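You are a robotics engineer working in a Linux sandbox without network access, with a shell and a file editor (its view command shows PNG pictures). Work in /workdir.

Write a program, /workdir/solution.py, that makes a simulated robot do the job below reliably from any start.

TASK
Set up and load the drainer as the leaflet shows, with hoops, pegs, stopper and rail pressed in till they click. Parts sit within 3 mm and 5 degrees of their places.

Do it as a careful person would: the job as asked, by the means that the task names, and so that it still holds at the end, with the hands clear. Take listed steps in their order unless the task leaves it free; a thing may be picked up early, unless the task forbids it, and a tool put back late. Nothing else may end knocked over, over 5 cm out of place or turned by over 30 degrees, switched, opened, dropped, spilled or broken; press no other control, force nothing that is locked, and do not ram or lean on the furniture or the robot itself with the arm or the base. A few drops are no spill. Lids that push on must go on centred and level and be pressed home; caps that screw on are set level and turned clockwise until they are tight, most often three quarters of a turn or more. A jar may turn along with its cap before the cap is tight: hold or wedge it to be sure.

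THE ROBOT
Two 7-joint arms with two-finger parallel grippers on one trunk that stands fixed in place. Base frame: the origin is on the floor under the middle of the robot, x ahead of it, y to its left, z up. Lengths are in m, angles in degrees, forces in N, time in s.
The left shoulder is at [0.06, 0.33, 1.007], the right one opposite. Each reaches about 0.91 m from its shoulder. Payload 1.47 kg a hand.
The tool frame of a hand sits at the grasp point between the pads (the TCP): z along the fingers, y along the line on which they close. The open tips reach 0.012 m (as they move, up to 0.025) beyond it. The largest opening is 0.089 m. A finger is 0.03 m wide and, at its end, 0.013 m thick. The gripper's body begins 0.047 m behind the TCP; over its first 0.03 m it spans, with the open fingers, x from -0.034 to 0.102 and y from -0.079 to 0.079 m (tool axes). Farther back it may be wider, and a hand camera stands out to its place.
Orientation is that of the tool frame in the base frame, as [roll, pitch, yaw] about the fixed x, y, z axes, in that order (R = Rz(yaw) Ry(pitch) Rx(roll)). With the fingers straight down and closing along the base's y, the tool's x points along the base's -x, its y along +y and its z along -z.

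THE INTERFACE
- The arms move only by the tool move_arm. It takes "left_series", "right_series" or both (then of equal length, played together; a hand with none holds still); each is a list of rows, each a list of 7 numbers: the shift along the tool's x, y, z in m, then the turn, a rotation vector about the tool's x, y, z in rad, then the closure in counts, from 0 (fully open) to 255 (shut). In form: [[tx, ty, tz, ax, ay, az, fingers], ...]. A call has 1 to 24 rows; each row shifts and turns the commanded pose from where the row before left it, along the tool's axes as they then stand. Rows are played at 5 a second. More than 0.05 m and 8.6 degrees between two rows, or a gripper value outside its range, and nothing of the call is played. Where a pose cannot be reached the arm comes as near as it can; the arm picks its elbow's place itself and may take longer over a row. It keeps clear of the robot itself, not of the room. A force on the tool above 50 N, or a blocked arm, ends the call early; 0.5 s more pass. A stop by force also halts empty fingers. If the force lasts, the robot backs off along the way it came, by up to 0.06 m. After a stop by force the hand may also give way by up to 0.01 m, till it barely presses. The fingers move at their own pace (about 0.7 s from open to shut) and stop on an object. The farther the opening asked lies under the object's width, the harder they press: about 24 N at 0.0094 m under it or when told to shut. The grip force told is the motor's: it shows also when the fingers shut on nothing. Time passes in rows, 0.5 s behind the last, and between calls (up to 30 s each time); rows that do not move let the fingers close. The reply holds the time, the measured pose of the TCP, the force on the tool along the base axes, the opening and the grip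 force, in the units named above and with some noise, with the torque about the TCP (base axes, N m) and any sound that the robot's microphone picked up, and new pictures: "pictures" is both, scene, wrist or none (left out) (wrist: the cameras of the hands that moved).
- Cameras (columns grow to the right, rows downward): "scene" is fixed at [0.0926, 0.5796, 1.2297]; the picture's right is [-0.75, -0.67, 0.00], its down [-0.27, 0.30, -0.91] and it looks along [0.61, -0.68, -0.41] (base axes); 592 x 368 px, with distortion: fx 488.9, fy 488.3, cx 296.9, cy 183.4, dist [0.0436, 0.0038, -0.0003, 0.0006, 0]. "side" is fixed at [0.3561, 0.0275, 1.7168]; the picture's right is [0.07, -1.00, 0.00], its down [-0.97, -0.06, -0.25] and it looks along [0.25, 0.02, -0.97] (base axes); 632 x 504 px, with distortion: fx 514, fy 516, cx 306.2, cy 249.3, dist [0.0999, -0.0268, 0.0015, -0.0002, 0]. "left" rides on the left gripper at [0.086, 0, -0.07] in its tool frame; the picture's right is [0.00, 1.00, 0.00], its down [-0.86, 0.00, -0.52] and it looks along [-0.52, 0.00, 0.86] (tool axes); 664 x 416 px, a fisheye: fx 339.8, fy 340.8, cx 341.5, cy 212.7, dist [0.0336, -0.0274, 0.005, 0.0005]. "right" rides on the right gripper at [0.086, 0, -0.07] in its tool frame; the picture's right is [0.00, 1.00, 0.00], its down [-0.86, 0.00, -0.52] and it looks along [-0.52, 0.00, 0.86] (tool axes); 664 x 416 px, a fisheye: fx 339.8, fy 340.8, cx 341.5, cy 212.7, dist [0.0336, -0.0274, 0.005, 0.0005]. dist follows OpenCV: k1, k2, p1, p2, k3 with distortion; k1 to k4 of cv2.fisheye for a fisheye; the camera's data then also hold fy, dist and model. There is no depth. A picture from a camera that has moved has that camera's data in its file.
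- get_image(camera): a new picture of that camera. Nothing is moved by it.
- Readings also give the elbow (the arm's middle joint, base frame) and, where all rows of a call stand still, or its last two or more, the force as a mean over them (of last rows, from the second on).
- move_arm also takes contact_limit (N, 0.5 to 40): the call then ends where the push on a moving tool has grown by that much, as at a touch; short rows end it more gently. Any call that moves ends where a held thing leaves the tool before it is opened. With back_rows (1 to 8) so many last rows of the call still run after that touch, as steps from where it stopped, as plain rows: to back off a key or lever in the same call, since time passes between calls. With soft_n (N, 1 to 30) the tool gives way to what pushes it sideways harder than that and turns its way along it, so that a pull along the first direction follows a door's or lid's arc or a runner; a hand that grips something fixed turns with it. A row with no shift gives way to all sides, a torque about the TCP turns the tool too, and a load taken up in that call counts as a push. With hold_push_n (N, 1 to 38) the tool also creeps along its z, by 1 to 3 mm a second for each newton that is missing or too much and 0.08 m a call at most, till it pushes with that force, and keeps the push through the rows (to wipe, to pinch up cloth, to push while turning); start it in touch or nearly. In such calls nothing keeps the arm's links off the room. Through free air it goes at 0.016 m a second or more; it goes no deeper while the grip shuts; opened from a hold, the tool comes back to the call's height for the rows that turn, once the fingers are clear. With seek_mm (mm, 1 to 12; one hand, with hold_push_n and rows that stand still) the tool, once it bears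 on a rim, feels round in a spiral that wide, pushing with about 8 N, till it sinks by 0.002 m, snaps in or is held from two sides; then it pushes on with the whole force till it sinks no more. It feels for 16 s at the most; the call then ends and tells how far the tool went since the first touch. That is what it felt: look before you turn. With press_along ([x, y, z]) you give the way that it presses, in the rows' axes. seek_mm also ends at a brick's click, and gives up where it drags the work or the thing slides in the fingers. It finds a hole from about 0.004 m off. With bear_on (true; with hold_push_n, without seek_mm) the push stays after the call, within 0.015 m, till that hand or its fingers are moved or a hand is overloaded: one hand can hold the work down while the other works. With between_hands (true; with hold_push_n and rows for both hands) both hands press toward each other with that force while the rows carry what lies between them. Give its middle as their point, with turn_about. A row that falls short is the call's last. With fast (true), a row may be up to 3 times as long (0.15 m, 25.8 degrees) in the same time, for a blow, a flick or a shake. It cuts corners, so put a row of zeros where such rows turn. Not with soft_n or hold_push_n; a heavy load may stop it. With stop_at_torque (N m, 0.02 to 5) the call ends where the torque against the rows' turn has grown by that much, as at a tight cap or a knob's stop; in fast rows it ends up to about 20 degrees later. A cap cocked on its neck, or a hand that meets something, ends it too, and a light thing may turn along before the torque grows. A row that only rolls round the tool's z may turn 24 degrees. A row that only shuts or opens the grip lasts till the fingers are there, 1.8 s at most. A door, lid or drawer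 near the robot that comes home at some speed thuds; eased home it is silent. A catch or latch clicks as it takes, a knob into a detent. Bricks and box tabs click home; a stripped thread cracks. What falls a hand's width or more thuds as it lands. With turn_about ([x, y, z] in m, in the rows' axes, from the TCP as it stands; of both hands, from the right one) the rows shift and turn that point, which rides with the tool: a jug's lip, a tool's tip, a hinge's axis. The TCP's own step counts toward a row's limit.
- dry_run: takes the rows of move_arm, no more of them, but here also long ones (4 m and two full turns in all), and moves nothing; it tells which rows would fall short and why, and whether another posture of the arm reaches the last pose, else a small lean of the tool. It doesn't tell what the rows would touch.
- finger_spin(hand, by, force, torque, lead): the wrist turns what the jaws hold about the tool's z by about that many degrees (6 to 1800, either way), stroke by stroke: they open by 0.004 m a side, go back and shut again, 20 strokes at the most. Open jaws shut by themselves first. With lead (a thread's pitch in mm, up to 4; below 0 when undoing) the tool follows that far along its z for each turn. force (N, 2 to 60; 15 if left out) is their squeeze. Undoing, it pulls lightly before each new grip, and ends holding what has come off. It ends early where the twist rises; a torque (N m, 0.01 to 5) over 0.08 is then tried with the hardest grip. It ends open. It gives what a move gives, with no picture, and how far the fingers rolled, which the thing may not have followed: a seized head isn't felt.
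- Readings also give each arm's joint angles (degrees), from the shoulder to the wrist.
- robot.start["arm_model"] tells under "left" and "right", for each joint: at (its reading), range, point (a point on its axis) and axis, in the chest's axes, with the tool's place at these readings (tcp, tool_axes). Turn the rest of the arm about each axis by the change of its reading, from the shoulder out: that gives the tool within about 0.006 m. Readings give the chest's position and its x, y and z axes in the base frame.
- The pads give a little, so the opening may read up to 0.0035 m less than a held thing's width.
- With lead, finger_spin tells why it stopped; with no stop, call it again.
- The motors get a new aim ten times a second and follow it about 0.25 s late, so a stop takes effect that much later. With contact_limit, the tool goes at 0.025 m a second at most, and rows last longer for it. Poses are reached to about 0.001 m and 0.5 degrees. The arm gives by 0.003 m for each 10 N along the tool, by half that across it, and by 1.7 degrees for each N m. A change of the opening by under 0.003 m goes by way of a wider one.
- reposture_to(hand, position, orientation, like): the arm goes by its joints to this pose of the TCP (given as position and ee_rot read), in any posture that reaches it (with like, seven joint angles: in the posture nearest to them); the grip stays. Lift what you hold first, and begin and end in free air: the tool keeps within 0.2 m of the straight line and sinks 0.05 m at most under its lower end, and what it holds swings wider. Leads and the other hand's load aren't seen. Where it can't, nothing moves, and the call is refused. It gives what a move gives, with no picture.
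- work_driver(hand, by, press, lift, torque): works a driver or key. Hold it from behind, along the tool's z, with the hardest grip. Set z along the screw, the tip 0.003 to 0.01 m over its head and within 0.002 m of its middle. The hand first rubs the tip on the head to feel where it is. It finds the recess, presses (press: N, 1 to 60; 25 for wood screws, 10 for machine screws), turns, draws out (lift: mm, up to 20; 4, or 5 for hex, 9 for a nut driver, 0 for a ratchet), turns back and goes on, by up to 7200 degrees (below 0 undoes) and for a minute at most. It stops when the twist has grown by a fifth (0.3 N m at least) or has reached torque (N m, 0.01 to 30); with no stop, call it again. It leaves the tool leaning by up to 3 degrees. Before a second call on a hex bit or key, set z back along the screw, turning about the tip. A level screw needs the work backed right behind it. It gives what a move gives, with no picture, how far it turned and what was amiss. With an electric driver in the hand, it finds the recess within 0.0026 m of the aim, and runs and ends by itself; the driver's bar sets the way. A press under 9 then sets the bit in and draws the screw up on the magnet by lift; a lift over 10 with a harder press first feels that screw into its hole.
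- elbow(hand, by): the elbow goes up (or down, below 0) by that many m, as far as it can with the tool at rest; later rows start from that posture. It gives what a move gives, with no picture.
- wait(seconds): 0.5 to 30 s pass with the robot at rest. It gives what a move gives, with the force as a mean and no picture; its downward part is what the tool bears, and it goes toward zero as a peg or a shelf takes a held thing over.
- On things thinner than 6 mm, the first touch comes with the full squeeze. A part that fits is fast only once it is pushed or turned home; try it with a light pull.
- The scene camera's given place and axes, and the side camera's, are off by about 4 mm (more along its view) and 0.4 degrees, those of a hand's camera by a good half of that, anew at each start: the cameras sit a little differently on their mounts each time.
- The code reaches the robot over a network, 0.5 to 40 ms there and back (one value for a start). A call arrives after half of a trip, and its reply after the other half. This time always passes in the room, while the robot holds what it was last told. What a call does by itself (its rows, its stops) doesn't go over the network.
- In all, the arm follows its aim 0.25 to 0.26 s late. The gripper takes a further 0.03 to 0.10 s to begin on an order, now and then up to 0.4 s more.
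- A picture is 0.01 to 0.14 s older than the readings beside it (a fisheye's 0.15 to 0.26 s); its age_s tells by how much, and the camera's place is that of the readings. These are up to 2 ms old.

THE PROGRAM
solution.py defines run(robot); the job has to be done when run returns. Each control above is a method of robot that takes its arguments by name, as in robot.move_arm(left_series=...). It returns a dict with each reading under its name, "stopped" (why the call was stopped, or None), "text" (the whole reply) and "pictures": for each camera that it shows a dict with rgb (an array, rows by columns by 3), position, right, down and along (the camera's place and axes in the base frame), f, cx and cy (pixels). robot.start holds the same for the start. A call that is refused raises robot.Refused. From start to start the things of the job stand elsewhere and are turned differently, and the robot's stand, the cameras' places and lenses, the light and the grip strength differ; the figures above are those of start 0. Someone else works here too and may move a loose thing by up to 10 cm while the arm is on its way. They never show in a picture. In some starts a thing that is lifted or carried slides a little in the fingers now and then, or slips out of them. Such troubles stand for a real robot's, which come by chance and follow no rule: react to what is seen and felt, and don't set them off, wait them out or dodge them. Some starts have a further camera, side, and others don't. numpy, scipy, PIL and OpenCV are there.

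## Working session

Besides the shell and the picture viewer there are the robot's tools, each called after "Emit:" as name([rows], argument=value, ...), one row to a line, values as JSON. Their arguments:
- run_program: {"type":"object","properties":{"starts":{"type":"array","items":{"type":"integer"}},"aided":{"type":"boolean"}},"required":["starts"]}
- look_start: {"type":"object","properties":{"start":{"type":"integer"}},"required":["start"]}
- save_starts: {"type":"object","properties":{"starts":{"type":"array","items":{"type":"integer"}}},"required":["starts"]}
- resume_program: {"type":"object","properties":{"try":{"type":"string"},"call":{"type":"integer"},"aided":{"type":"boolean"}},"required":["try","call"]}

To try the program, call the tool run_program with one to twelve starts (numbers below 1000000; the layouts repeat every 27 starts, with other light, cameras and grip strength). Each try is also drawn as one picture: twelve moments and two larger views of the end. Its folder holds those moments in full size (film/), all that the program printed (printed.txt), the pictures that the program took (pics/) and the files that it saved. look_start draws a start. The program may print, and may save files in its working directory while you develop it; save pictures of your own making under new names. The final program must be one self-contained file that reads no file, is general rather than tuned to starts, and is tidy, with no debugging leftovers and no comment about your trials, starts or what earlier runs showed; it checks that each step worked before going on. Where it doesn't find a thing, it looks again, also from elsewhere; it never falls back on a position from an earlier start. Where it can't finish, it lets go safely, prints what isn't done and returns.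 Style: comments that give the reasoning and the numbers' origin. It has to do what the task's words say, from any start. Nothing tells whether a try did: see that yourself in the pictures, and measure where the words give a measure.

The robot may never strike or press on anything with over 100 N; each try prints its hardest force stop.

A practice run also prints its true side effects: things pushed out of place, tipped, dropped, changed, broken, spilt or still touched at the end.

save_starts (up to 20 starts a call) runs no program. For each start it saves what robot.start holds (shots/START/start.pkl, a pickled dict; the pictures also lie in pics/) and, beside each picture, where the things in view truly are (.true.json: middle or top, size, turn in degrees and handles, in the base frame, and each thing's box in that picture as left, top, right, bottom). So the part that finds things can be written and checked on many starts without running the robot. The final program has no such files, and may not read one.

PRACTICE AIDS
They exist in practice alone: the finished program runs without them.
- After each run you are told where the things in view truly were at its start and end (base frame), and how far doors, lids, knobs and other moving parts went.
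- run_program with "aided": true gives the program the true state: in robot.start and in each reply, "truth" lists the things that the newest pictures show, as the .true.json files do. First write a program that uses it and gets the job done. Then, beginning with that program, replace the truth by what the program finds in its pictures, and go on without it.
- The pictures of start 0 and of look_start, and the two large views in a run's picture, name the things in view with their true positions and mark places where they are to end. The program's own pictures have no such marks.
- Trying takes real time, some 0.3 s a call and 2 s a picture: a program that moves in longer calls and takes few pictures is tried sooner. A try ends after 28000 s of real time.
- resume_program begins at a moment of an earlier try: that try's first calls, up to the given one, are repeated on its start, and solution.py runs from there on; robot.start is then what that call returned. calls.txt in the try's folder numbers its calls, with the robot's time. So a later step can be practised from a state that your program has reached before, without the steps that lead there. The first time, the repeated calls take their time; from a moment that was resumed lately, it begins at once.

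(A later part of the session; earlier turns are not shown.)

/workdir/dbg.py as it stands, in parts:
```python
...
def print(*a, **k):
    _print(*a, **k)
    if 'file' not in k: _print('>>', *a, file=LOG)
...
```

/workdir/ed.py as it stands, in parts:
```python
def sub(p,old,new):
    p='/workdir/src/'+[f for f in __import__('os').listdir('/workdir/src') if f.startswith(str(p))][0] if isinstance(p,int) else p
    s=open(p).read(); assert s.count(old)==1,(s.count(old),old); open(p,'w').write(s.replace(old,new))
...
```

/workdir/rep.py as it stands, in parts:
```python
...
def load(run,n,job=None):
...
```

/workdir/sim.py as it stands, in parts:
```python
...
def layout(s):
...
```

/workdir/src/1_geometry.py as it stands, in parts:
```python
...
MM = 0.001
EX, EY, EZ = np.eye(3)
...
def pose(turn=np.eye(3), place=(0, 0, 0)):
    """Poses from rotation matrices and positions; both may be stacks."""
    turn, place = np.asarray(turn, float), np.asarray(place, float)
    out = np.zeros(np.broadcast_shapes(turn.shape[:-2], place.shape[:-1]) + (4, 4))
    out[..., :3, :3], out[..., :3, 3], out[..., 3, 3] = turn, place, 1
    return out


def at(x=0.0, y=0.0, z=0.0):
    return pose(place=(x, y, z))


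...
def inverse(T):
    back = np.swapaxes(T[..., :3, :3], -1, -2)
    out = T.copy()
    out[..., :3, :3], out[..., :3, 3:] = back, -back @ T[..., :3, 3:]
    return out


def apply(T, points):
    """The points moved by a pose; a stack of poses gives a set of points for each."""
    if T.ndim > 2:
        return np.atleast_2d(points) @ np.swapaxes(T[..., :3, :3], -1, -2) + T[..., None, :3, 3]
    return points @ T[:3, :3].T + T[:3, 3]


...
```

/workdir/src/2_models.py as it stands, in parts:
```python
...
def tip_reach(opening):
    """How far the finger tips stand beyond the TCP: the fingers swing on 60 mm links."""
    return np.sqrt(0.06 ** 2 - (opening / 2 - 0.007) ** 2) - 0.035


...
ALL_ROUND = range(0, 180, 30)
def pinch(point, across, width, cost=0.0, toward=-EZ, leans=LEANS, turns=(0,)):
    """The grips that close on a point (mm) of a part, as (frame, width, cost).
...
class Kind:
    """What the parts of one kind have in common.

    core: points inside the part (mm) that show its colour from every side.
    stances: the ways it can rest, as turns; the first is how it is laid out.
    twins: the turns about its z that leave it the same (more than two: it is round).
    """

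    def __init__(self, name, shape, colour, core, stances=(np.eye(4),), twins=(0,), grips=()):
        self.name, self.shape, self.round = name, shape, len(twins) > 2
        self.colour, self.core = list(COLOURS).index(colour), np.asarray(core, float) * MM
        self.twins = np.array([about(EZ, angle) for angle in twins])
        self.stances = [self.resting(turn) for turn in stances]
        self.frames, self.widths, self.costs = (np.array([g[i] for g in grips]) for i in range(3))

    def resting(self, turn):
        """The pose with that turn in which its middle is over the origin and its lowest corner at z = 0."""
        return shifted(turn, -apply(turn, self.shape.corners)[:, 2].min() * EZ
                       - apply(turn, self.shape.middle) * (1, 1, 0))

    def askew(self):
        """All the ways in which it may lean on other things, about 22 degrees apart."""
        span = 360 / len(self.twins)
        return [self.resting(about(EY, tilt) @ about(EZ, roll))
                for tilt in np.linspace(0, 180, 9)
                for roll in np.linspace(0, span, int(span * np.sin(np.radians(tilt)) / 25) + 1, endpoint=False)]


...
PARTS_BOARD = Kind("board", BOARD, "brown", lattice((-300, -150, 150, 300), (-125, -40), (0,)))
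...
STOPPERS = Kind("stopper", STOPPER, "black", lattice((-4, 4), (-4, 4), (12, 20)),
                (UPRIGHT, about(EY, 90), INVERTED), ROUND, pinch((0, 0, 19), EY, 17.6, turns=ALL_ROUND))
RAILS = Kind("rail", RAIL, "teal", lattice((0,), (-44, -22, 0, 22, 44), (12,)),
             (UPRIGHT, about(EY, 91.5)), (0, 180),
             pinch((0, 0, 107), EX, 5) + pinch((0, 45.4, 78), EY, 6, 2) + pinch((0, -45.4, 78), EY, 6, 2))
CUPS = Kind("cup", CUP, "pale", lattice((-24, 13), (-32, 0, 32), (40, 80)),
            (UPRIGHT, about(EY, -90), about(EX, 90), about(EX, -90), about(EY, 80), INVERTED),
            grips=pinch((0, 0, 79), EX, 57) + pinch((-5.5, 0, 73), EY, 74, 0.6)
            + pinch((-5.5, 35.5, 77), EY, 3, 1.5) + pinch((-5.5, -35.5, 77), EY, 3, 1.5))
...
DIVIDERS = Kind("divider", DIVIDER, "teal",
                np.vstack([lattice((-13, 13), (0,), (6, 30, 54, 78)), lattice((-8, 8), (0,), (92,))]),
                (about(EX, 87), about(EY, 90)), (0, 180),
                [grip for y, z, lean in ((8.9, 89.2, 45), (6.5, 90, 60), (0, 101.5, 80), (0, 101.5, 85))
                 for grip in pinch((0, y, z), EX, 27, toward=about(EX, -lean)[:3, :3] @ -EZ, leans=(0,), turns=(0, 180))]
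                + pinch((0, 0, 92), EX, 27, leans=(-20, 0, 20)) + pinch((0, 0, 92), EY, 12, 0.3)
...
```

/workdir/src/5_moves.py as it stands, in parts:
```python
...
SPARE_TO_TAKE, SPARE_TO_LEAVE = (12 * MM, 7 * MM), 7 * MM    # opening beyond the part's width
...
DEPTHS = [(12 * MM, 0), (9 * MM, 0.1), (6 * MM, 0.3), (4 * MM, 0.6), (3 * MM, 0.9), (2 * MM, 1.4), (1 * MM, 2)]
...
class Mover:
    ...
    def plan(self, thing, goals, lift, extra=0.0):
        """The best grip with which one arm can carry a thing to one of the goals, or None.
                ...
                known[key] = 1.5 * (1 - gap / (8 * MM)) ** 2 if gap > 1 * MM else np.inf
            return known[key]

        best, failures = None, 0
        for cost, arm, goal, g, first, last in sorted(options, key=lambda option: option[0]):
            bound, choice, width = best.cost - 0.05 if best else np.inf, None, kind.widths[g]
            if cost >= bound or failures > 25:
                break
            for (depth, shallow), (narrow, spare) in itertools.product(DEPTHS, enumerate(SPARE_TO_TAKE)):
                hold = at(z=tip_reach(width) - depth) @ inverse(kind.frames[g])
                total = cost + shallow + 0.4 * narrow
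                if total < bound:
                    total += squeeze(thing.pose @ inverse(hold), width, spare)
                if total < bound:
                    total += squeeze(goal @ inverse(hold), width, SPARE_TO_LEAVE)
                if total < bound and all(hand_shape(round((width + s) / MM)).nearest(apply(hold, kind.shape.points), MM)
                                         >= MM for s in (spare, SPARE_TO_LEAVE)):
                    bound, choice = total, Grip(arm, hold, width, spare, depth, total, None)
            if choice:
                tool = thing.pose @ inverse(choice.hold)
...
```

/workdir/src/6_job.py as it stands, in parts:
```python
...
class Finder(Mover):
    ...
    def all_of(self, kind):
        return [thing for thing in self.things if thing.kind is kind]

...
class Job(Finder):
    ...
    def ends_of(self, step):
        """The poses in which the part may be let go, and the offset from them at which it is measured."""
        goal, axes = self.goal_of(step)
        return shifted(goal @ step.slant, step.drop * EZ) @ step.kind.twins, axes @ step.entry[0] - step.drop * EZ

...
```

```bash
cd /workdir && cat sim.py rep.py t30.py t48.py lg.sh; cat simall.txt | cut -c1-200; ls runs | tail -8
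```

```text
"""Kinematic stand-in for the robot: checks that plans exist and how long they take."""
from dev import *
import json
np.set_printoptions(precision=2,suppress=True,linewidth=200)
def layout(s):
    T=[]
    for f in glob.glob(f'/workdir/shots/{s}/pics/*.true.json'):
        d=json.load(open(f)); T+=d if isinstance(d,list) else d['things']
    S=true_things(T)
    if not any(t.kind is PARTS_BOARD for t in S):
        y=[t for t in S if t.kind is RAILS][0].c[1]+0.185; b=Thing(PARTS_BOARD,at(0.656,y,0.752)@about(EZ,-90)); S.append(b)
    b=[t for t in S if t.kind is PARTS_BOARD][0]; b.pose=at(*b.pose[:2,3],0.752)@about(EZ,-90)
    return S
class Fake:
    class Refused(Exception): pass
    def __init__(s,n):
        s.start=pickle.load(open(f'/workdir/shots/{n}/start.pkl','rb')); s.k={h:Arm(s,h,lambda r:0) for h in('left','right')}; s.t=0; s.rep=0; s.job=None; s.worst=1
        for a in s.k.values(): a.pose=a.forward(a.joints)[0]
    def reply(s,stop=None,text=''):
        r=dict(stopped=stop,text=text,pictures=s.start['pictures'])
        for h,a in s.k.items():
            r[h+'_position']=a.pose[:3,3]; r[h+'_ee_rot']=Rotation.from_matrix(a.pose[:3,:3]).as_euler('xyz',degrees=True); r[h+'_joint angles']=np.degrees(a.joints); r[h+'_gripper_width']=a.width
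        return r
    def move_arm(s,pictures=None,contact_limit=None,**kw):
        text=''; stop=None
        for h,a in s.k.items():
            rows=kw.get(h+'_series')
            if rows is None: continue
            assert len(rows)<=24
            for r in rows:
                assert np.linalg.norm(r[:3])<=0.05 and np.degrees(np.linalg.norm(r[3:6]))<=8.6,r
                if contact_limit==13: text='heard: snap'; break
                if contact_limit in(2.5,2) and s.left(h)<0.0005: stop='touch'; break
                a.pose=a.pose@pose(spin(r[3:6]),r[:3]); a.joints,ok=a.solve(a.pose,a.joints,5); s.t+=0.2
                if not ok or (a.joints<a.limits[:,0]).any() or (a.joints>a.limits[:,1]).any(): print('   !! short',h,np.degrees(a.joints).round(),a.pose[:3,3],a.pose[:3,2],[f.name for f in __import__('traceback').extract_stack()][3:-2])
                s.z=getattr(s,'z',0)+r[2]
                A=s.job.arms[h=='right']
                if A.load: A.load.pose=a.pose@A.hold
                s.worst=min(s.worst,a.distance_to(s.k['left' if h=='right' else 'right'],a.joints))
            a.width=s.w if r[6]==255 else 0.0888-0.000349*r[6]
        s.t+=0.5
        return s.reply(stop,text)
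    def left(s,h): A=s.job.arms[h=="right"]; return s.job.height_left(A,s.job.cur) if "lay_down" not in [f.name for f in __import__("traceback").extract_stack()] else apply(A.load.pose,A.load.shape.corners)[:,2].min()-0.752
    def reposture_to(s,hand,position,orientation,like):
        a=s.k[hand]; a.pose=pose(Rotation.from_euler('xyz',orientation,degrees=True).as_matrix(),position); a.joints,ok=a.solve(a.pose,np.radians(like),20); s.t+=5; s.rep+=1
        if not ok or np.isinf(a.strain(a.joints)): print('   !! reposture',np.degrees(a.joints),ok)
        return s.reply()
class SJ(Job):
    def calibrate(s,a,b):
        s.things=layout(s.n); s.board=s.all_of(PARTS_BOARD)[0]; s.room=[Thing(SURROUNDINGS,s.board.pose)]; return True
    def candidates(s,*a): return []
    def confirm(s,*a): return True
    def audit(s,*a): pass
    def aim(s,arm,step,aside): s.cur=step; s.told(arm); return Job.aim(s,arm,step,aside)
    def fetch(s,thing,grip):
        s.robot.w=grip.width; Job.fetch(s,thing,grip); a=grip.arm
        s.note='%s %s cost %.1f w%.0f+%.0f tool z%s x%s q%s'%(thing.kind.name,a.side,grip.cost,grip.width*1e3,grip.spare*1e3,a.pose[:3,2],a.pose[:3,0],np.degrees(a.joints).round().astype(int))
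    def find_in_hand(s,*a): return True
    def told(s,arm):
        lookers=s.arms; o=s.other(arm); ray=(o.pose@o.mount)[:3,3]-arm.load.middle
        if V: print('  ',s.note,'-> z',arm.pose[:3,2],'x',arm.pose[:3,0],np.degrees(arm.joints).round().astype(int),'obs',len(lookers),ray,'%.2f'%abs(unit(ray)@arm.pose[:3,1]),'t%.0f'%s.robot.t,'rep',s.robot.rep)
        s.costs.append(s.note.split()[0][:3]+s.note.split()[1][0].upper()+s.note.split()[3]+('' if len(lookers)==2 else '!'))
    def check(s,step,views): step.part.pose=s.holder_of(step).pose@step.place
if __name__=='__main__':
    V="v" in sys.argv; sys.argv=[a for a in sys.argv if a!="v"]
    for n in map(int,sys.argv[1:]):
        t0=time.time(); r=Fake(n); j=SJ(r); r.job=j; j.n=n; j.costs=[]
        try: j.work(); j.finish()
        except Trouble as e: print('TROUBLE',e)
        print(n,'done',sum(bool(s.part) for s in j.steps),'t %.0f rep %d cpu %.0f arms %.3f'%(r.t,r.rep,time.time()-t0,r.worst),*j.costs,flush=True)
from dev import *
np.set_printoptions(precision=2,suppress=True,linewidth=220)
KINDS = {k.name: k for k in (TRAY, PARTS_BOARD, SURROUNDINGS, HOOPS, PEGS, STOPPERS, RAILS, CUPS, DIVIDERS, SAUCERS, GLASSES)}
_d=open('/workdir/dbg.py').read(); exec(_d[_d.index('def restore'):_d.index('def wrap')])
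class R0:
    class Refused(Exception): pass
def load(run,n,job=None):
    run=glob.glob('/workdir/runs/'+run+'*')[0] if not os.path.isdir('/workdir/runs/'+run) else '/workdir/runs/'+run
    if job is None:
        r=R0(); r.start=pickle.load(open(run+'/start.pkl','rb')); job=Job(r)
    f=run+'/look%03d.pkl'%n
    if not os.path.exists(f):
        restore(job,pickle.load(open(run+'/state%03d.pkl'%n,'rb'))); return job,[],None
    d=pickle.load(open(f,'rb')); restore(job,d['state'])
    V=[]
    for side,png in d['views']:
        rgb=cv2.imdecode(png,1); v=View(rgb,job.arms[side=='right'],job.hands()); v.rgb=rgb; V.append(v)
    return job,V,d['truth']
def looks(run): return sorted(int(f.split('look')[-1][:-4]) for f in glob.glob('/workdir/runs/'+run+'/look*.pkl'))
def overlay(view,found,k=2,gain=1.0,crop=None):
    im=cv2.resize(np.clip(view.rgb*gain,0,255).astype(np.uint8),None,fx=k,fy=k,interpolation=cv2.INTER_CUBIC)
    for t in found:
        if t.view is not view: continue
        for p,a in zip(t.pixels,t.agreement()):
            q=np.round((p+0.5)*k-0.5).astype(int); cv2.circle(im,tuple(q),1 if k>=2 else 0,(0,255,0) if a>0.5 else (255,0,255),-1)
    if crop is not None:
        c=np.clip(view.project(crop[0]).astype(int),crop[1],(664-crop[1],416-crop[1])); im=im[(c[1]-crop[1])*k:(c[1]+crop[1])*k,(c[0]-crop[1])*k:(c[0]+crop[1])*k]
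    return im
def truly(thing,truth):
    T=[t for t in true_things(truth or []) if t.kind is thing.kind]
    return min(T,key=lambda t:np.linalg.norm(t.middle-thing.middle)) if T else None
if __name__=='__main__':
    ims=[]
    for a in sys.argv[2:]:
        j,V,tr=load(sys.argv[1],int(a))
        F=traces([t for t in j.things if t is not j.board],V,j.things)
        ims+=[overlay(v,F,1 if len(sys.argv)>4 else 2) for v in V]
    save('a.png',tile(ims,3 if len(sys.argv)>4 else 2))
def views_of(run,ns,last=None):
    job,_,_=load(run,last or ns[-1]); mounts=[a.mount for a in job.arms]; V=[]
    for n in ns:
        _,v,tr=load(run,n,job); V+=v
    load(run,last or ns[-1],job)
    return job,V
def survey_of(run):
    L=looks(run); job,V=views_of(run,L[:8],L[8]); return job,V
from sim import *
def upto(n,k):
    r=Fake(n); j=SJ(r); r.job=j; j.n=n; j.costs=[]; j.calibrate(0,0)
    for st in j.steps[:k]:
        t=[t for t in j.all_of(st.kind) if t not in j.holders][0]; t.pose=j.goal_of(st)[0]; st.part=t; j.holders[t]=j.holder_of(st)
    return j
if __name__=='__main__':
  for n in map(int,sys.argv[2:]):
    k=int(sys.argv[1]); j=upto(n,k); st=j.steps[k]; goal,axes=j.goal_of(st); t=[t for t in j.all_of(st.kind) if t not in j.holders][0]
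    t0=time.time(); g=j.plan(t,*j.ends_of(st))
    print(n,'lies',t.middle,'head',t.pose[:3,2],'goal',goal[:3,3],'|',g and '%s %.1f w%.0f+%.0f z%s -> %s'%(g.arm.side,g.cost,g.width*1e3,g.spare*1e3,(t.pose@inverse(g.hold))[:3,2],(goal@inverse(g.hold))[:3,2]),'%.0fs'%(time.time()-t0),flush=True)
from t30 import *
n=int(sys.argv[1]); j=upto(n,11); st=j.steps[11]
old=j.carriage
def car(arm,tool,joints,thing,hold,width,goal,posture,lift):
    r=old(arm,tool,joints,thing,hold,width,goal,posture,lift)
    final=goal@inverse(hold); above=shifted(final,lift)
    way=j.route(arm,tool,joints,above,arm.solve(above,posture,8)[0],hand_shape(round(width/MM)),thing,hold)
    print(arm.side,tool[:3,2],tool[:3,0],'->',final[:3,2],final[:3,0],np.degrees(joints).round(),np.degrees(posture).round(),bool(r),bool(way), 'hand gap',gaps(hand_shape(49),above[None],j.obstacles(thing),0.03),'load',gaps(thing.shape,above[None]@hold,j.obstacles(thing),0.03))
    return r
j.carriage=car
for t in j.all_of(GLASSES):
    print(t.middle); print(j.plan(t,*j.ends_of(st)) is not None)
for d in runs/$1_start*; do echo "--- $d"; grep -h "${2:-pop\|^##\|^>>\|suspects\|sink div\|sink cup\|Error\|locate.*False}" $d/log.txt | sed 's/array//g; s/  */ /g' | cut -c1-${3:-170}; done
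2 done 13 t 559 rep 12 cpu 57 arms -0.000 hooL0.1 hooL0.7 hooL0.7 pegL0.2 pegL0.1 stoL1.8 raiR0.0 cupR1.4 divR2.4 sauL0.1 sauL0.2 glaL1.2 glaL0.4
1 done 13 t 577 rep 10 cpu 142 arms 0.007 hooL0.1 hooR1.0 hooR0.8 pegR0.2 pegR0.1 stoR0.5 raiR0.0 cupR1.5 divR2.5 sauR0.2 sauR0.3 glaR0.2 glaR0.4
3 done 13 t 584 rep 16 cpu 72 arms -0.007 hooL0.1 hooL0.7 hooL0.7 pegL0.2 pegL0.1 stoR0.6 raiR0.0 cupR0.9 divR2.4 sauL0.1 sauL0.2 glaL1.2 glaL0.4
4 done 13 t 622 rep 15 cpu 111 arms -0.030 hooL0.1 hooL1.0 hooR1.0 pegR0.3 pegR0.1 stoR0.6 raiR0.0 cupR1.8 divR2.4 sauL0.2 sauL0.2 glaR0.5 glaR0.4
5 done 13 t 540 rep 8 cpu 47 arms 0.019 hooL0.1 hooL1.0 hooR1.0 pegR0.3 pegR0.1 stoR1.3 raiR0.0 cupR0.7 divR4.3 sauL0.2 sauL0.2 glaR0.5 glaR0.4
6 done 13 t 559 rep 9 cpu 59 arms -0.020 hooL0.1 hooL0.7 hooL0.9 pegL0.2 pegL0.1 stoR0.5 raiR0.0 cupR0.5 divR2.8 sauL0.2 sauL0.2 glaR1.7 glaR0.5
7 done 13 t 543 rep 9 cpu 67 arms 0.015 hooL0.1 hooL0.7 hooL0.9 pegL0.2 pegL0.1 stoR2.2 raiR0.0 cupR0.4 divR3.0 sauL0.2 sauL0.2 glaR1.7 glaR0.5
9 done 13 t 536 rep 7 cpu 64 arms 0.025 hooL0.1 hooL0.7 hooL0.9 pegL0.2 pegL0.1 stoR0.6 raiR0.0 cupR2.4 divL2.2 sauL0.2 sauL0.2 glaR1.7 glaR0.5
10 done 13 t 559 rep 14 cpu 63 arms -0.029 hooL0.1 hooL0.6 hooL0.7 pegL0.2 pegL0.1 stoR1.7 raiR0.1 cupR2.4 divR2.5 sauL0.1 sauL0.2 glaL0.7 glaL0.4
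12 done 13 t 548 rep 9 cpu 65 arms 0.024 hooL0.1 hooL0.7 hooL0.9 pegL0.2 pegL0.1 stoR0.6 raiR0.0 cupR1.8 divL2.0 sauL0.2 sauL0.2 glaR1.7 glaR0.5
13 done 13 t 583 rep 10 cpu 119 arms 0.004 hooL0.1 hooR1.0 hooR0.8 pegR0.2 pegR0.1 stoR1.0 raiR0.0 cupR2.0 divR2.4 sauR0.2 sauR0.3 glaR0.2 glaR0.4
14 done 13 t 552 rep 12 cpu 72 arms -0.029 hooL0.1 hooL0.6 hooL0.7 pegL0.2 pegL0.1 stoR1.0 raiR0.1 cupR1.9 divR2.6 sauL0.1 sauL0.2 glaL0.7 glaL0.4
15 done 13 t 562 rep 12 cpu 131 arms 0.022 hooL0.1 hooL0.7 hooL0.7 pegL0.2 pegL0.1 stoR1.2 raiR0.0 cupR1.4 divR7.0 sauL0.1 sauL0.2 glaL1.3 glaL0.5
16 done 13 t 545 rep 8 cpu 75 arms -0.013 hooL0.1 hooL0.7 hooL0.9 pegL0.2 pegL0.1 stoR1.2 raiR0.0 cupR0.4 divL3.2 sauL0.2 sauL0.2 glaR1.7 glaR0.5
17 done 13 t 569 rep 12 cpu 65 arms -0.017 hooL0.1 hooL0.7 hooL0.7 pegL0.2 pegL0.1 stoR0.6 raiR0.0 cupR2.0 divL2.0 sauL0.1 sauL0.2 glaL1.2 glaL0.4
18 done 13 t 527 rep 11 cpu 63 arms -0.006 hooL0.1 hooL0.7 hooL0.7 pegL0.2 pegL0.1 stoR1.0 raiR0.1 cupR0.7 divR4.5 sauL0.1 sauL0.2 glaL1.2 glaL0.4
19 done 13 t 549 rep 8 cpu 66 arms 0.025 hooL0.1 hooL0.7 hooL0.9 pegL0.2 pegL0.1 stoR0.7 raiR0.0 cupR3.0 divR2.8 sauL0.2 sauL0.2 glaR1.7 glaR0.5
20 done 13 t 561 rep 7 cpu 70 arms -0.021 hooL0.1 hooL0.7 hooL0.9 pegL0.2 pegL0.1 stoR0.6 raiR0.0 cupR0.4 divR5.3 sauL0.2 sauL0.2 glaR1.7 glaR0.5
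21 done 13 t 526 rep 5 cpu 72 arms 0.002 hooL0.1 hooL0.7 hooL0.9 pegL0.2 pegL0.1 stoR0.6 raiR0.0 cupR0.6 divR4.8 sauL0.2 sauL0.2 glaR1.7 glaR0.5
22 done 13 t 557 rep 7 cpu 89 arms 0.004 hooL0.1 hooL0.7 hooL0.9 pegL0.2 pegL0.1 stoR1.0 raiR0.0 cupR0.8 divL2.3 sauL0.2 sauL0.2 glaR1.7 glaR0.5
23 done 13 t 562 rep 11 cpu 51 arms 0.012 hooL0.1 hooR1.0 hooR0.8 pegR0.2 pegR0.1 stoR3.8 raiR0.0 cupR1.0 divR2.4 sauR0.2 sauR0.3 glaR0.2 glaR0.4
24 done 13 t 542 rep 7 cpu 70 arms 0.026 hooL0.1 hooL0.7 hooL0.9 pegL0.2 pegL0.1 stoR0.6 raiR0.0 cupR0.5 divR4.9 sauL0.2 sauL0.2 glaR1.7 glaR0.5
25 done 13 t 618 rep 11 cpu 161 arms -0.030 hooL0.1 hooL0.7 hooL0.9 pegL0.2 pegL0.1 stoR0.5 raiR0.0 cupR1.3 divR2.4 sauL0.2 sauL0.2 glaR1.7 glaR0.5
26 done 13 t 540 rep 6 cpu 63 arms -0.003 hooL0.1 hooL0.7 hooL0.9 pegL0.2 pegL0.1 stoR0.7 raiR0.0 cupR0.4 divR2.6 sauL0.2 sauL0.2 glaR1.7 glaR0.5
040_start3
040_start7
041_start58
041_start60
041_start62
041_start67
041_start69
041_start77
```

```bash
cd /workdir && cat dev.py | head -60; ls runs/041_start62 | head -20; ls runs/041_start62/film; grep -n "stopper" runs/041_start62/log.txt | head -20; grep -n "stopper" runs/041_start77/log.txt | head
```

```text
import sys,glob,pickle,time,types,os
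import numpy as np, cv2
def build(extra=''):
    src=''.join(open(f).read() for f in sorted(glob.glob('/workdir/src/[0-9]_*.py')))
    return src+extra
exec(compile(build(),'sol','exec'))
def save(name,rgb): cv2.imwrite('/workdir/v/'+name,np.ascontiguousarray(np.clip(rgb,0,255).astype(np.uint8)[...,::-1]))
class FArm:
    def __init__(s,n): s.name=n; s.mount=np.eye(4)
class FThing:
    def __init__(s,name,shape,pose_): s.name,s.shape,s.pose=name,shape,pose_
    @property
    def middle(s): return apply(s.pose,s.shape.middle)
SH={'drainer base':BASE,'brown parts board':BOARD,'saucer hoop':HOOP,'orange peg':PEG,'black drain stopper':STOPPER,'steel rail':RAIL,'hooked cutlery cup':CUP,'cup divider':DIVIDER,'saucer':SAUCER,'amber tea glass':GLASS}
KD={n:[k for k in (TRAY,PARTS_BOARD,HOOPS,PEGS,STOPPERS,RAILS,CUPS,DIVIDERS,SAUCERS,GLASSES) if k.shape is sh][0] for n,sh in SH.items()}
def true_pose(t):
    sh=SH[t['name']]; tilt=t.get('tilt',0); T=about(EZ,t['yaw'])
    if t['name']=='cup divider': T=T@about(EX,tilt)
    elif t['name']=='saucer': T=T@about(EY,tilt)
    T=shifted(T,np.array(t['centre'])-apply(T,sh.middle))
    return T
def true_things(tr):
    out=[]
    for t in tr:
        if t['name'] in SH and not any(o.name==t['name'] and np.linalg.norm(o.c-t['centre'])<0.01 for o in out):
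            o=Thing(KD[t['name']],true_pose(t)); o.name=t['name']; o.c=np.array(t['centre']); o.t=t; out.append(o)
    return out
def load_survey(f):
    d=pickle.load(open(f,'rb')); arms={h:FArm(h) for h in('left','right')}
    V=[]
    for i,v in enumerate(d['views']):
        a=arms[v['hand']]; a.pose=pose(v['R'],v['p']); c=v['pic']
        if i<2: a.mount=inverse(a.pose)@pose(spin(spin_of(np.column_stack([c[k] for k in('right','down','along')]))),c['position'])
        V.append(View(c,a,[(hand_shape(round(v['w']*1000)),a.pose)]))
    return d,arms,V
def overlay(view,found,k=2,gain=1.0):
    im=cv2.resize(np.clip(view.lens['rgb']*gain,0,255).astype(np.uint8),None,fx=k,fy=k,interpolation=cv2.INTER_CUBIC)
    for t in found:
        if t.view is not view: continue
        for p,a in zip(t.pixels,t.agreement()):
            q=np.round((p+0.5)*k-0.5).astype(int); cv2.circle(im,tuple(q),0 if k<4 else 1,(0,255,0) if a>0.5 else (255,0,255),-1)
    return im
def tile(ims,cols):
    h=max(i.shape[0] for i in ims); w=max(i.shape[1] for i in ims); rows=-(-len(ims)//cols); out=np.zeros((rows*h,cols*w,3),np.uint8)
    for n,i in enumerate(ims): out[n//cols*h:n//cols*h+i.shape[0],n%cols*w:n%cols*w+i.shape[1]]=i
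    return out

def edge_stats(data,shape,round_=False):
    """data: list of traces of that shape. Displacement of each edge line, in the part's frame (mm)."""
    from collections import defaultdict
    G=defaultdict(list)
    for t in data:
        k=np.argmax(t.strength*np.exp(-0.5*(t.offsets/1.5)**2),1); i=np.arange(len(k)); o=t.offsets[i,k]; w=(t.strength*np.exp(-0.5*(t.offsets/2.0)**2))[i,k]
        sl=t.slope@t.thing.pose[:3,:3]*MM
        for c,oo,ww,s_,tw in zip(t.chosen,o,w,sl,t.weight):
            p=shape.points[c]*1000; a=shape.along[c]
            if round_:
                r=np.hypot(*p[:2]); key=('side',round(p[2]/20)*20) if shape.smooth[c] else ('r%.1f'%r if 0 else 'r%d'%round(r),'z%.1f'%p[2]); J=[s_[:2]@p[:2]/r,s_[2]]
            else:
                ax=np.argmax(np.abs(a))
calls.txt
film
film.png
log.txt
look002.pkl
look004.pkl
look008.pkl
look010.pkl
look014.pkl
look016.pkl
look020.pkl
look022.pkl
look025.pkl
look034.pkl
look041.pkl
look046.pkl
look056.pkl
look069.pkl
look075.pkl
look084.pkl
00_0s.png
01_22s.png
02_48s.png
03_95s.png
04_125s.png
05_148s.png
06_194s.png
07_232s.png
08_287s.png
09_337s.png
10_419s.png
11_481s.png
32:   admit stopper [0.63 0.  ] [ 586.5 -291.1  764.4] err[ 0.5 -0.1  0.4] tilt 0.1/0
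326:== step 5 stopper call 236 t442
327:   plan stopper None cpu 5
328:>> stopper: no grip on the stopper is within reach
329:== step 5 stopper call 236 t442
330:   plan stopper None cpu 5
331:>> stopper: no grip on the stopper is within reach
332:== step 5 stopper call 236 t442
333:   plan stopper None cpu 5
334:>> stopper: no grip on the stopper is within reach
335:== step 5 stopper call 236 t442
336:   plan stopper None cpu 4
337:   plan stopper None cpu 5
338:>> stopper: no grip on the stopper is within reach
339:== step 5 stopper call 236 t442
340:   plan stopper None cpu 5
341:>> stopper: no grip on the stopper is within reach
342:== step 5 stopper call 236 t442
343:   plan stopper None cpu 5
344:>> stopper: no grip on the stopper is within reach
32:   admit stopper [0.67 0.   0.   0.  ] [ 807.7 -341.3  752.1] err[-0.3 -0.3  0.1] tilt 0.2/0
227:== step 5 stopper call 148 t340
228:>> stopper: no grip on the stopper is within reach
229:== step 5 stopper call 148 t340
230:   plan stopper None cpu 4
231:>> stopper: no grip on the stopper is within reach
232:== step 5 stopper call 148 t340
233:>> stopper: no grip on the stopper is within reach
234:== step 5 stopper call 148 t340
235:   plan stopper None cpu 4
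```

View /workdir/runs/041_start62/film/09_337s.png

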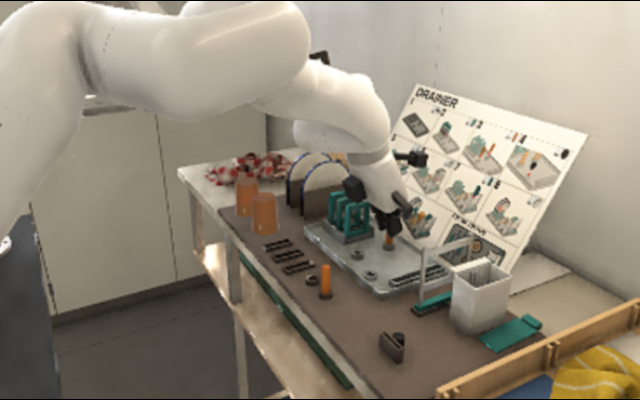

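```bash
cd /workdir && cat > t53.py <<'E'
from sim import *
for n in range(27):
    S=layout(n); b=[t for t in S if t.kind is PARTS_BOARD][0]
    out=[]
    for k in (STOPPERS,CUPS,DIVIDERS):
        t=[t for t in S if t.kind is k][0]
        out.append('%s %s b%s'%(k.name,(t.middle*1e3).round(),(apply(inverse(b.pose),t.middle)*1e3).round()))
    print(n,*out)
E
timeout 200 python3 t53.py
```

```text
0 stopper [ 607. -322.  764.] b[317. -49.  12.] cup [ 711. -283.  796.] b[278.  55.  44.] divider [ 593. -141.  756.] b[136. -63.   4.]
1 stopper [ 615. -371.  764.] b[266. -41.  12.] cup [ 745. -389.  796.] b[284.  89.  44.] divider [ 566. -303.  756.] b[198. -90.   4.]
2 stopper [635. 203. 764.] b[-158.  -21.   12.] cup [ 686. -226.  796.] b[271.  30.  44.] divider [ 597. -166.  756.] b[211. -59.   4.]
3 stopper [ 604. -193.  764.] b[238. -52.  12.] cup [ 750. -234.  796.] b[279.  94.  44.] divider [ 646. -191.  756.] b[236. -10.   4.]
4 stopper [ 536. -297.  764.] b[ 242. -120.   12.] cup [ 680. -320.  796.] b[265.  24.  44.] divider [ 794. -345.  756.] b[290. 138.   4.]
5 stopper [ 773. -294.  764.] b[239. 117.  12.] cup [ 623. -302.  796.] b[247. -33.  44.] divider [ 544. -328.  756.] b[ 273. -112.    4.]
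6 stopper [ 717. -296.  764.] b[291.  61.  12.] cup [ 811. -285.  793.] b[280. 155.  41.] divider [ 566. -320.  756.] b[315. -90.   4.]
7 stopper [ 631. -196.  764.] b[191. -25.  12.] cup [ 711. -276.  796.] b[271.  55.  44.] divider [ 575. -174.  756.] b[169. -81.   4.]
8 stopper [ 586. -291.  764.] b[236. -70.  12.] cup [ 729. -294.  796.] b[239.  73.  44.] divider [ 751. -346.  756.] b[291.  95.   4.]
9 stopper [531. -70. 764.] b[  65. -125.   12.] cup [ 662. -301.  796.] b[296.   6.  44.] divider [ 580. -168.  756.] b[163. -76.   4.]
10 stopper [ 574. -191.  764.] b[286. -82.  12.] cup [ 653. -163.  796.] b[258.  -3.  44.] divider [583. -73. 756.] b[168. -73.   4.]
11 stopper [ 813. -271.  752.] b[266. 157.   0.] cup [ 689. -294.  796.] b[289.  33.  44.] divider [ 652. -343.  758.] b[338.  -4.   6.]
12 stopper [527. -63. 764.] b[  58. -129.   12.] cup [ 635. -267.  796.] b[262. -21.  44.] divider [ 553. -192.  756.] b[ 187. -103.    4.]
13 stopper [ 551. -318.  764.] b[ 213. -105.   12.] cup [ 690. -387.  796.] b[282.  34.  44.] divider [ 524. -412.  754.] b[ 307. -132.    2.]
14 stopper [ 775. -208.  764.] b[303. 119.  12.] cup [ 618. -184.  796.] b[279. -38.  44.] divider [592. -15. 756.] b[110. -64.   4.]
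15 stopper [ 631. -145.  764.] b[190. -25.  12.] cup [ 760. -234.  796.] b[279. 104.  44.] divider [ 601. -261.  756.] b[306. -55.   4.]
16 stopper [ 591. -144.  764.] b[139. -65.  12.] cup [ 681. -268.  796.] b[263.  25.  44.] divider [ 595. -210.  756.] b[205. -61.   4.]
17 stopper [528.   9. 764.] b[  36. -128.   12.] cup [ 645. -203.  796.] b[248. -11.  44.] divider [ 539. -145.  756.] b[ 190. -117.    4.]
18 stopper [603.   7. 764.] b[ 38. -53.  12.] cup [ 671. -200.  796.] b[245.  15.  44.] divider [577. -98. 756.] b[143. -79.   4.]
19 stopper [ 533. -223.  764.] b[ 218. -123.   12.] cup [ 688. -271.  796.] b[266.  32.  44.] divider [ 557. -303.  756.] b[298. -99.   4.]
20 stopper [ 621. -310.  764.] b[305. -35.  12.] cup [ 776. -293.  796.] b[288. 120.  44.] divider [ 585. -201.  756.] b[196. -71.   4.]
21 stopper [525. -93. 764.] b[  88. -131.   12.] cup [ 615. -298.  796.] b[293. -41.  44.] divider [ 614. -195.  756.] b[190. -42.   4.]
22 stopper [ 621. -251.  764.] b[246. -35.  12.] cup [ 685. -281.  796.] b[276.  29.  44.] divider [ 542. -179.  756.] b[ 174. -114.    4.]
23 stopper [ 808. -341.  752.] b[236. 152.   0.] cup [ 692. -380.  796.] b[275.  36.  44.] divider [ 558. -418.  756.] b[313. -98.   4.]
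24 stopper [ 613. -202.  764.] b[197. -43.  12.] cup [ 710. -289.  796.] b[284.  54.  44.] divider [ 621. -288.  756.] b[283. -35.   4.]
25 stopper [ 640. -279.  764.] b[274. -16.  12.] cup [ 746. -270.  796.] b[265.  90.  44.] divider [ 570. -193.  756.] b[188. -86.   4.]
26 stopper [ 526. -209.  764.] b[ 204. -130.   12.] cup [ 667. -292.  796.] b[287.  11.  44.] divider [ 548. -273.  756.] b[ 268. -108.    4.]
```

```bash
cd /workdir && rm -rf src_bak_ctx5 && cp -r src src_bak_ctx5 && cat ed.py && cat > e1.py <<'E'
from ed import *
sub(2,'''    twins: the turns about its z that leave it the same (more than two: it is round).
    """

    def __init__(self, name, shape, colour, core, stances=(np.eye(4),), twins=(0,), grips=()):
''','''    twins: the turns about its z that leave it the same (more than two: it is round).
    asides: how far (mm) from the middle of the 30 mm wide pads it may be held.
    """

    def __init__(self, name, shape, colour, core, stances=(np.eye(4),), twins=(0,), grips=(), asides=(0,)):
''')
sub(2,'''        self.stances = [self.resting(turn) for turn in stances]
''','''        self.stances, self.asides = [self.resting(turn) for turn in stances], np.array(asides) * MM
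''')
sub(2,'''ROUND, pinch((0, 0, 19), EY, 17.6, turns=ALL_ROUND))''','''ROUND, pinch((0, 0, 19), EY, 17.6, turns=ALL_ROUND), (0, 9, -9))''')
sub(5,'''            for (depth, shallow), (narrow, spare) in itertools.product(DEPTHS, enumerate(SPARE_TO_TAKE)):
                hold = at(z=tip_reach(width) - depth) @ inverse(kind.frames[g])
                total = cost + shallow + 0.4 * narrow
''','''            for aside, (depth, shallow), (narrow, spare) in itertools.product(kind.asides, DEPTHS, enumerate(SPARE_TO_TAKE)):
                hold = at(x=aside, z=tip_reach(width) - depth) @ inverse(kind.frames[g])
                total = cost + shallow + 0.4 * narrow + 0.6 * bool(aside)
''')
E
python3 e1.py; export OMP_NUM_THREADS=1 OPENBLAS_NUM_THREADS=1; (timeout 280 python3 t30.py 5 8 23 11 2 7 10 > o1.txt &); timeout 280 python3 t30.py 5 5 15 16 14 13 22 18; sleep 5; cat o1.txt
```

```text
def sub(p,old,new):
    p='/workdir/src/'+[f for f in __import__('os').listdir('/workdir/src') if f.startswith(str(p))][0] if isinstance(p,int) else p
    s=open(p).read(); assert s.count(old)==1,(s.count(old),old); open(p,'w').write(s.replace(old,new))
def span(p,start,end,new):
    p='/workdir/src/'+[f for f in __import__('os').listdir('/workdir/src') if f.startswith(str(p))][0] if isinstance(p,int) else p
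    s=open(p).read(); assert s.count(start)==1,(s.count(start),start); i=s.index(start); k=s.index(end,i+1) if end else len(s); open(p,'w').write(s[:i]+new+s[k:])
5 lies [ 0.77 -0.29  0.76] head [0. 0. 1.] goal [ 0.65 -0.13  0.76] | right 1.3 w18+12 z[ 0.2   0.28 -0.94] -> [-0.17  0.3  -0.94] 3s
15 lies [ 0.63 -0.14  0.76] head [0. 0. 1.] goal [ 0.65 -0.03  0.76] | right 1.2 w18+12 z[ 0.16 -0.06 -0.98] -> [-0.09 -0.15 -0.98] 6s
16 lies [ 0.59 -0.14  0.76] head [0. 0. 1.] goal [ 0.65 -0.08  0.76] | right 1.2 w18+12 z[ 0.  0. -1.] -> [ 0.  0. -1.] 7s
14 lies [ 0.78 -0.21  0.76] head [0. 0. 1.] goal [0.65 0.02 0.76] | right 1.0 w18+12 z[ 0.17  0.02 -0.98] -> [-0.09  0.15 -0.98] 1s
13 lies [ 0.55 -0.32  0.76] head [0. 0. 1.] goal [ 0.65 -0.18  0.76] | right 1.0 w18+12 z[ 0.  0. -1.] -> [ 0.  0. -1.] 2s
22 lies [ 0.62 -0.25  0.76] head [0. 0. 1.] goal [ 0.65 -0.08  0.76] | right 1.0 w18+12 z[ 0.17 -0.01 -0.98] -> [-0.    0.17 -0.98] 3s
18 lies [0.6  0.01 0.76] head [0. 0. 1.] goal [ 0.65 -0.03  0.76] | right 1.0 w18+12 z[ 0.  0. -1.] -> [ 0.  0. -1.] 4s
8 lies [ 0.59 -0.29  0.76] head [0. 0. 1.] goal [ 0.65 -0.13  0.76] | right 1.7 w18+12 z[ 0.  0. -1.] -> [ 0.  0. -1.] 4s
23 lies [ 0.81 -0.34  0.75] head [0. 0. 1.] goal [ 0.65 -0.18  0.76] | right 3.8 w18+12 z[ 0.24  0.24 -0.94] -> [ 0.34  0.   -0.94] 6s
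11 lies [ 0.81 -0.27  0.75] head [0. 0. 1.] goal [0.75 0.06 0.76] | right 2.2 w18+12 z[ 0.33 -0.09 -0.94] -> [ 0.02 -0.34 -0.94] 3s
2 lies [0.64 0.2  0.76] head [0. 0. 1.] goal [ 0.65 -0.03  0.76] | left 1.8 w18+7 z[ 0.17  0.02 -0.98] -> [-0.    0.17 -0.98] 8s
7 lies [ 0.63 -0.2   0.76] head [0. 0. 1.] goal [ 0.65 -0.08  0.76] | right 2.1 w18+12 z[ 0.  0. -1.] -> [ 0.  0. -1.] 7s
```

```bash
cd /workdir && export OMP_NUM_THREADS=1 OPENBLAS_NUM_THREADS=1; cat > t54.py <<'E'
from rep import *
j,_,_=load('041_start77',148)
st=j.steps[5]; t=j.all_of(STOPPERS)[0]
def show(tag):
    t0=time.time(); g=j.plan(t,*j.ends_of(st))
    print(tag,g and '%s %.1f w%.0f+%.0f d%.0f z%s x%s %s'%(g.arm.side,g.cost,g.width*1e3,g.spare*1e3,g.depth*1e3,(t.pose@inverse(g.hold))[:3,2],(t.pose@inverse(g.hold))[:3,0],np.degrees(g.posture).round()),'%.0fs'%(time.time()-t0),flush=True)
show('all')
T=list(j.things)
for k in (CUPS,RAILS,PARTS_BOARD):
    j.things=[x for x in T if x.kind is not k]; show('no '+k.name)
j.things=T; R=j.room; j.room=[]; show('no room')
print(j.board.pose, [(x.kind.name,x.middle) for x in T])
E
timeout 250 python3 t54.py
```

```text
all None 19s
no cup right 3.7 w18+12 d2 z[ 0.25  0.43 -0.87] x[0.43 0.75 0.5 ] [-13.  56.   7.  58.  27.  58. -83.] 4s
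no rail right 3.6 w18+12 d3 z[ 0.17  0.3  -0.94] x[0.47 0.81 0.34] [ -8.  61.   4.  46.  16.  65. -73.] 4s
no board None 15s
no room None 11s
[[-0.    1.   -0.    0.66]
 [-1.   -0.   -0.   -0.11]
 [-0.    0.    1.    0.75]
 [ 0.    0.    0.    1.  ]] [('base', array([ 0.7 , -0.11,  0.77])), ('board', array([ 0.66, -0.11,  0.78])), ('saucer', array([0.72, 0.09, 0.81])), ('saucer', array([0.72, 0.16, 0.81])), ('glass', array([0.57, 0.18, 0.79])), ('glass', array([0.57, 0.09, 0.79])), ('rail', array([ 0.71, -0.29,  0.81])), ('hoop', array([ 0.7 , -0.03,  0.8 ])), ('hoop', array([ 0.7 , -0.06,  0.8 ])), ('hoop', array([0.7, 0. , 0.8])), ('cup', array([ 0.69, -0.38,  0.8 ])), ('peg', array([ 0.67, -0.11,  0.79])), ('peg', array([ 0.74, -0.11,  0.79])), ('divider', array([ 0.56, -0.42,  0.76])), ('stopper', array([ 0.81, -0.34,  0.75]))]
```

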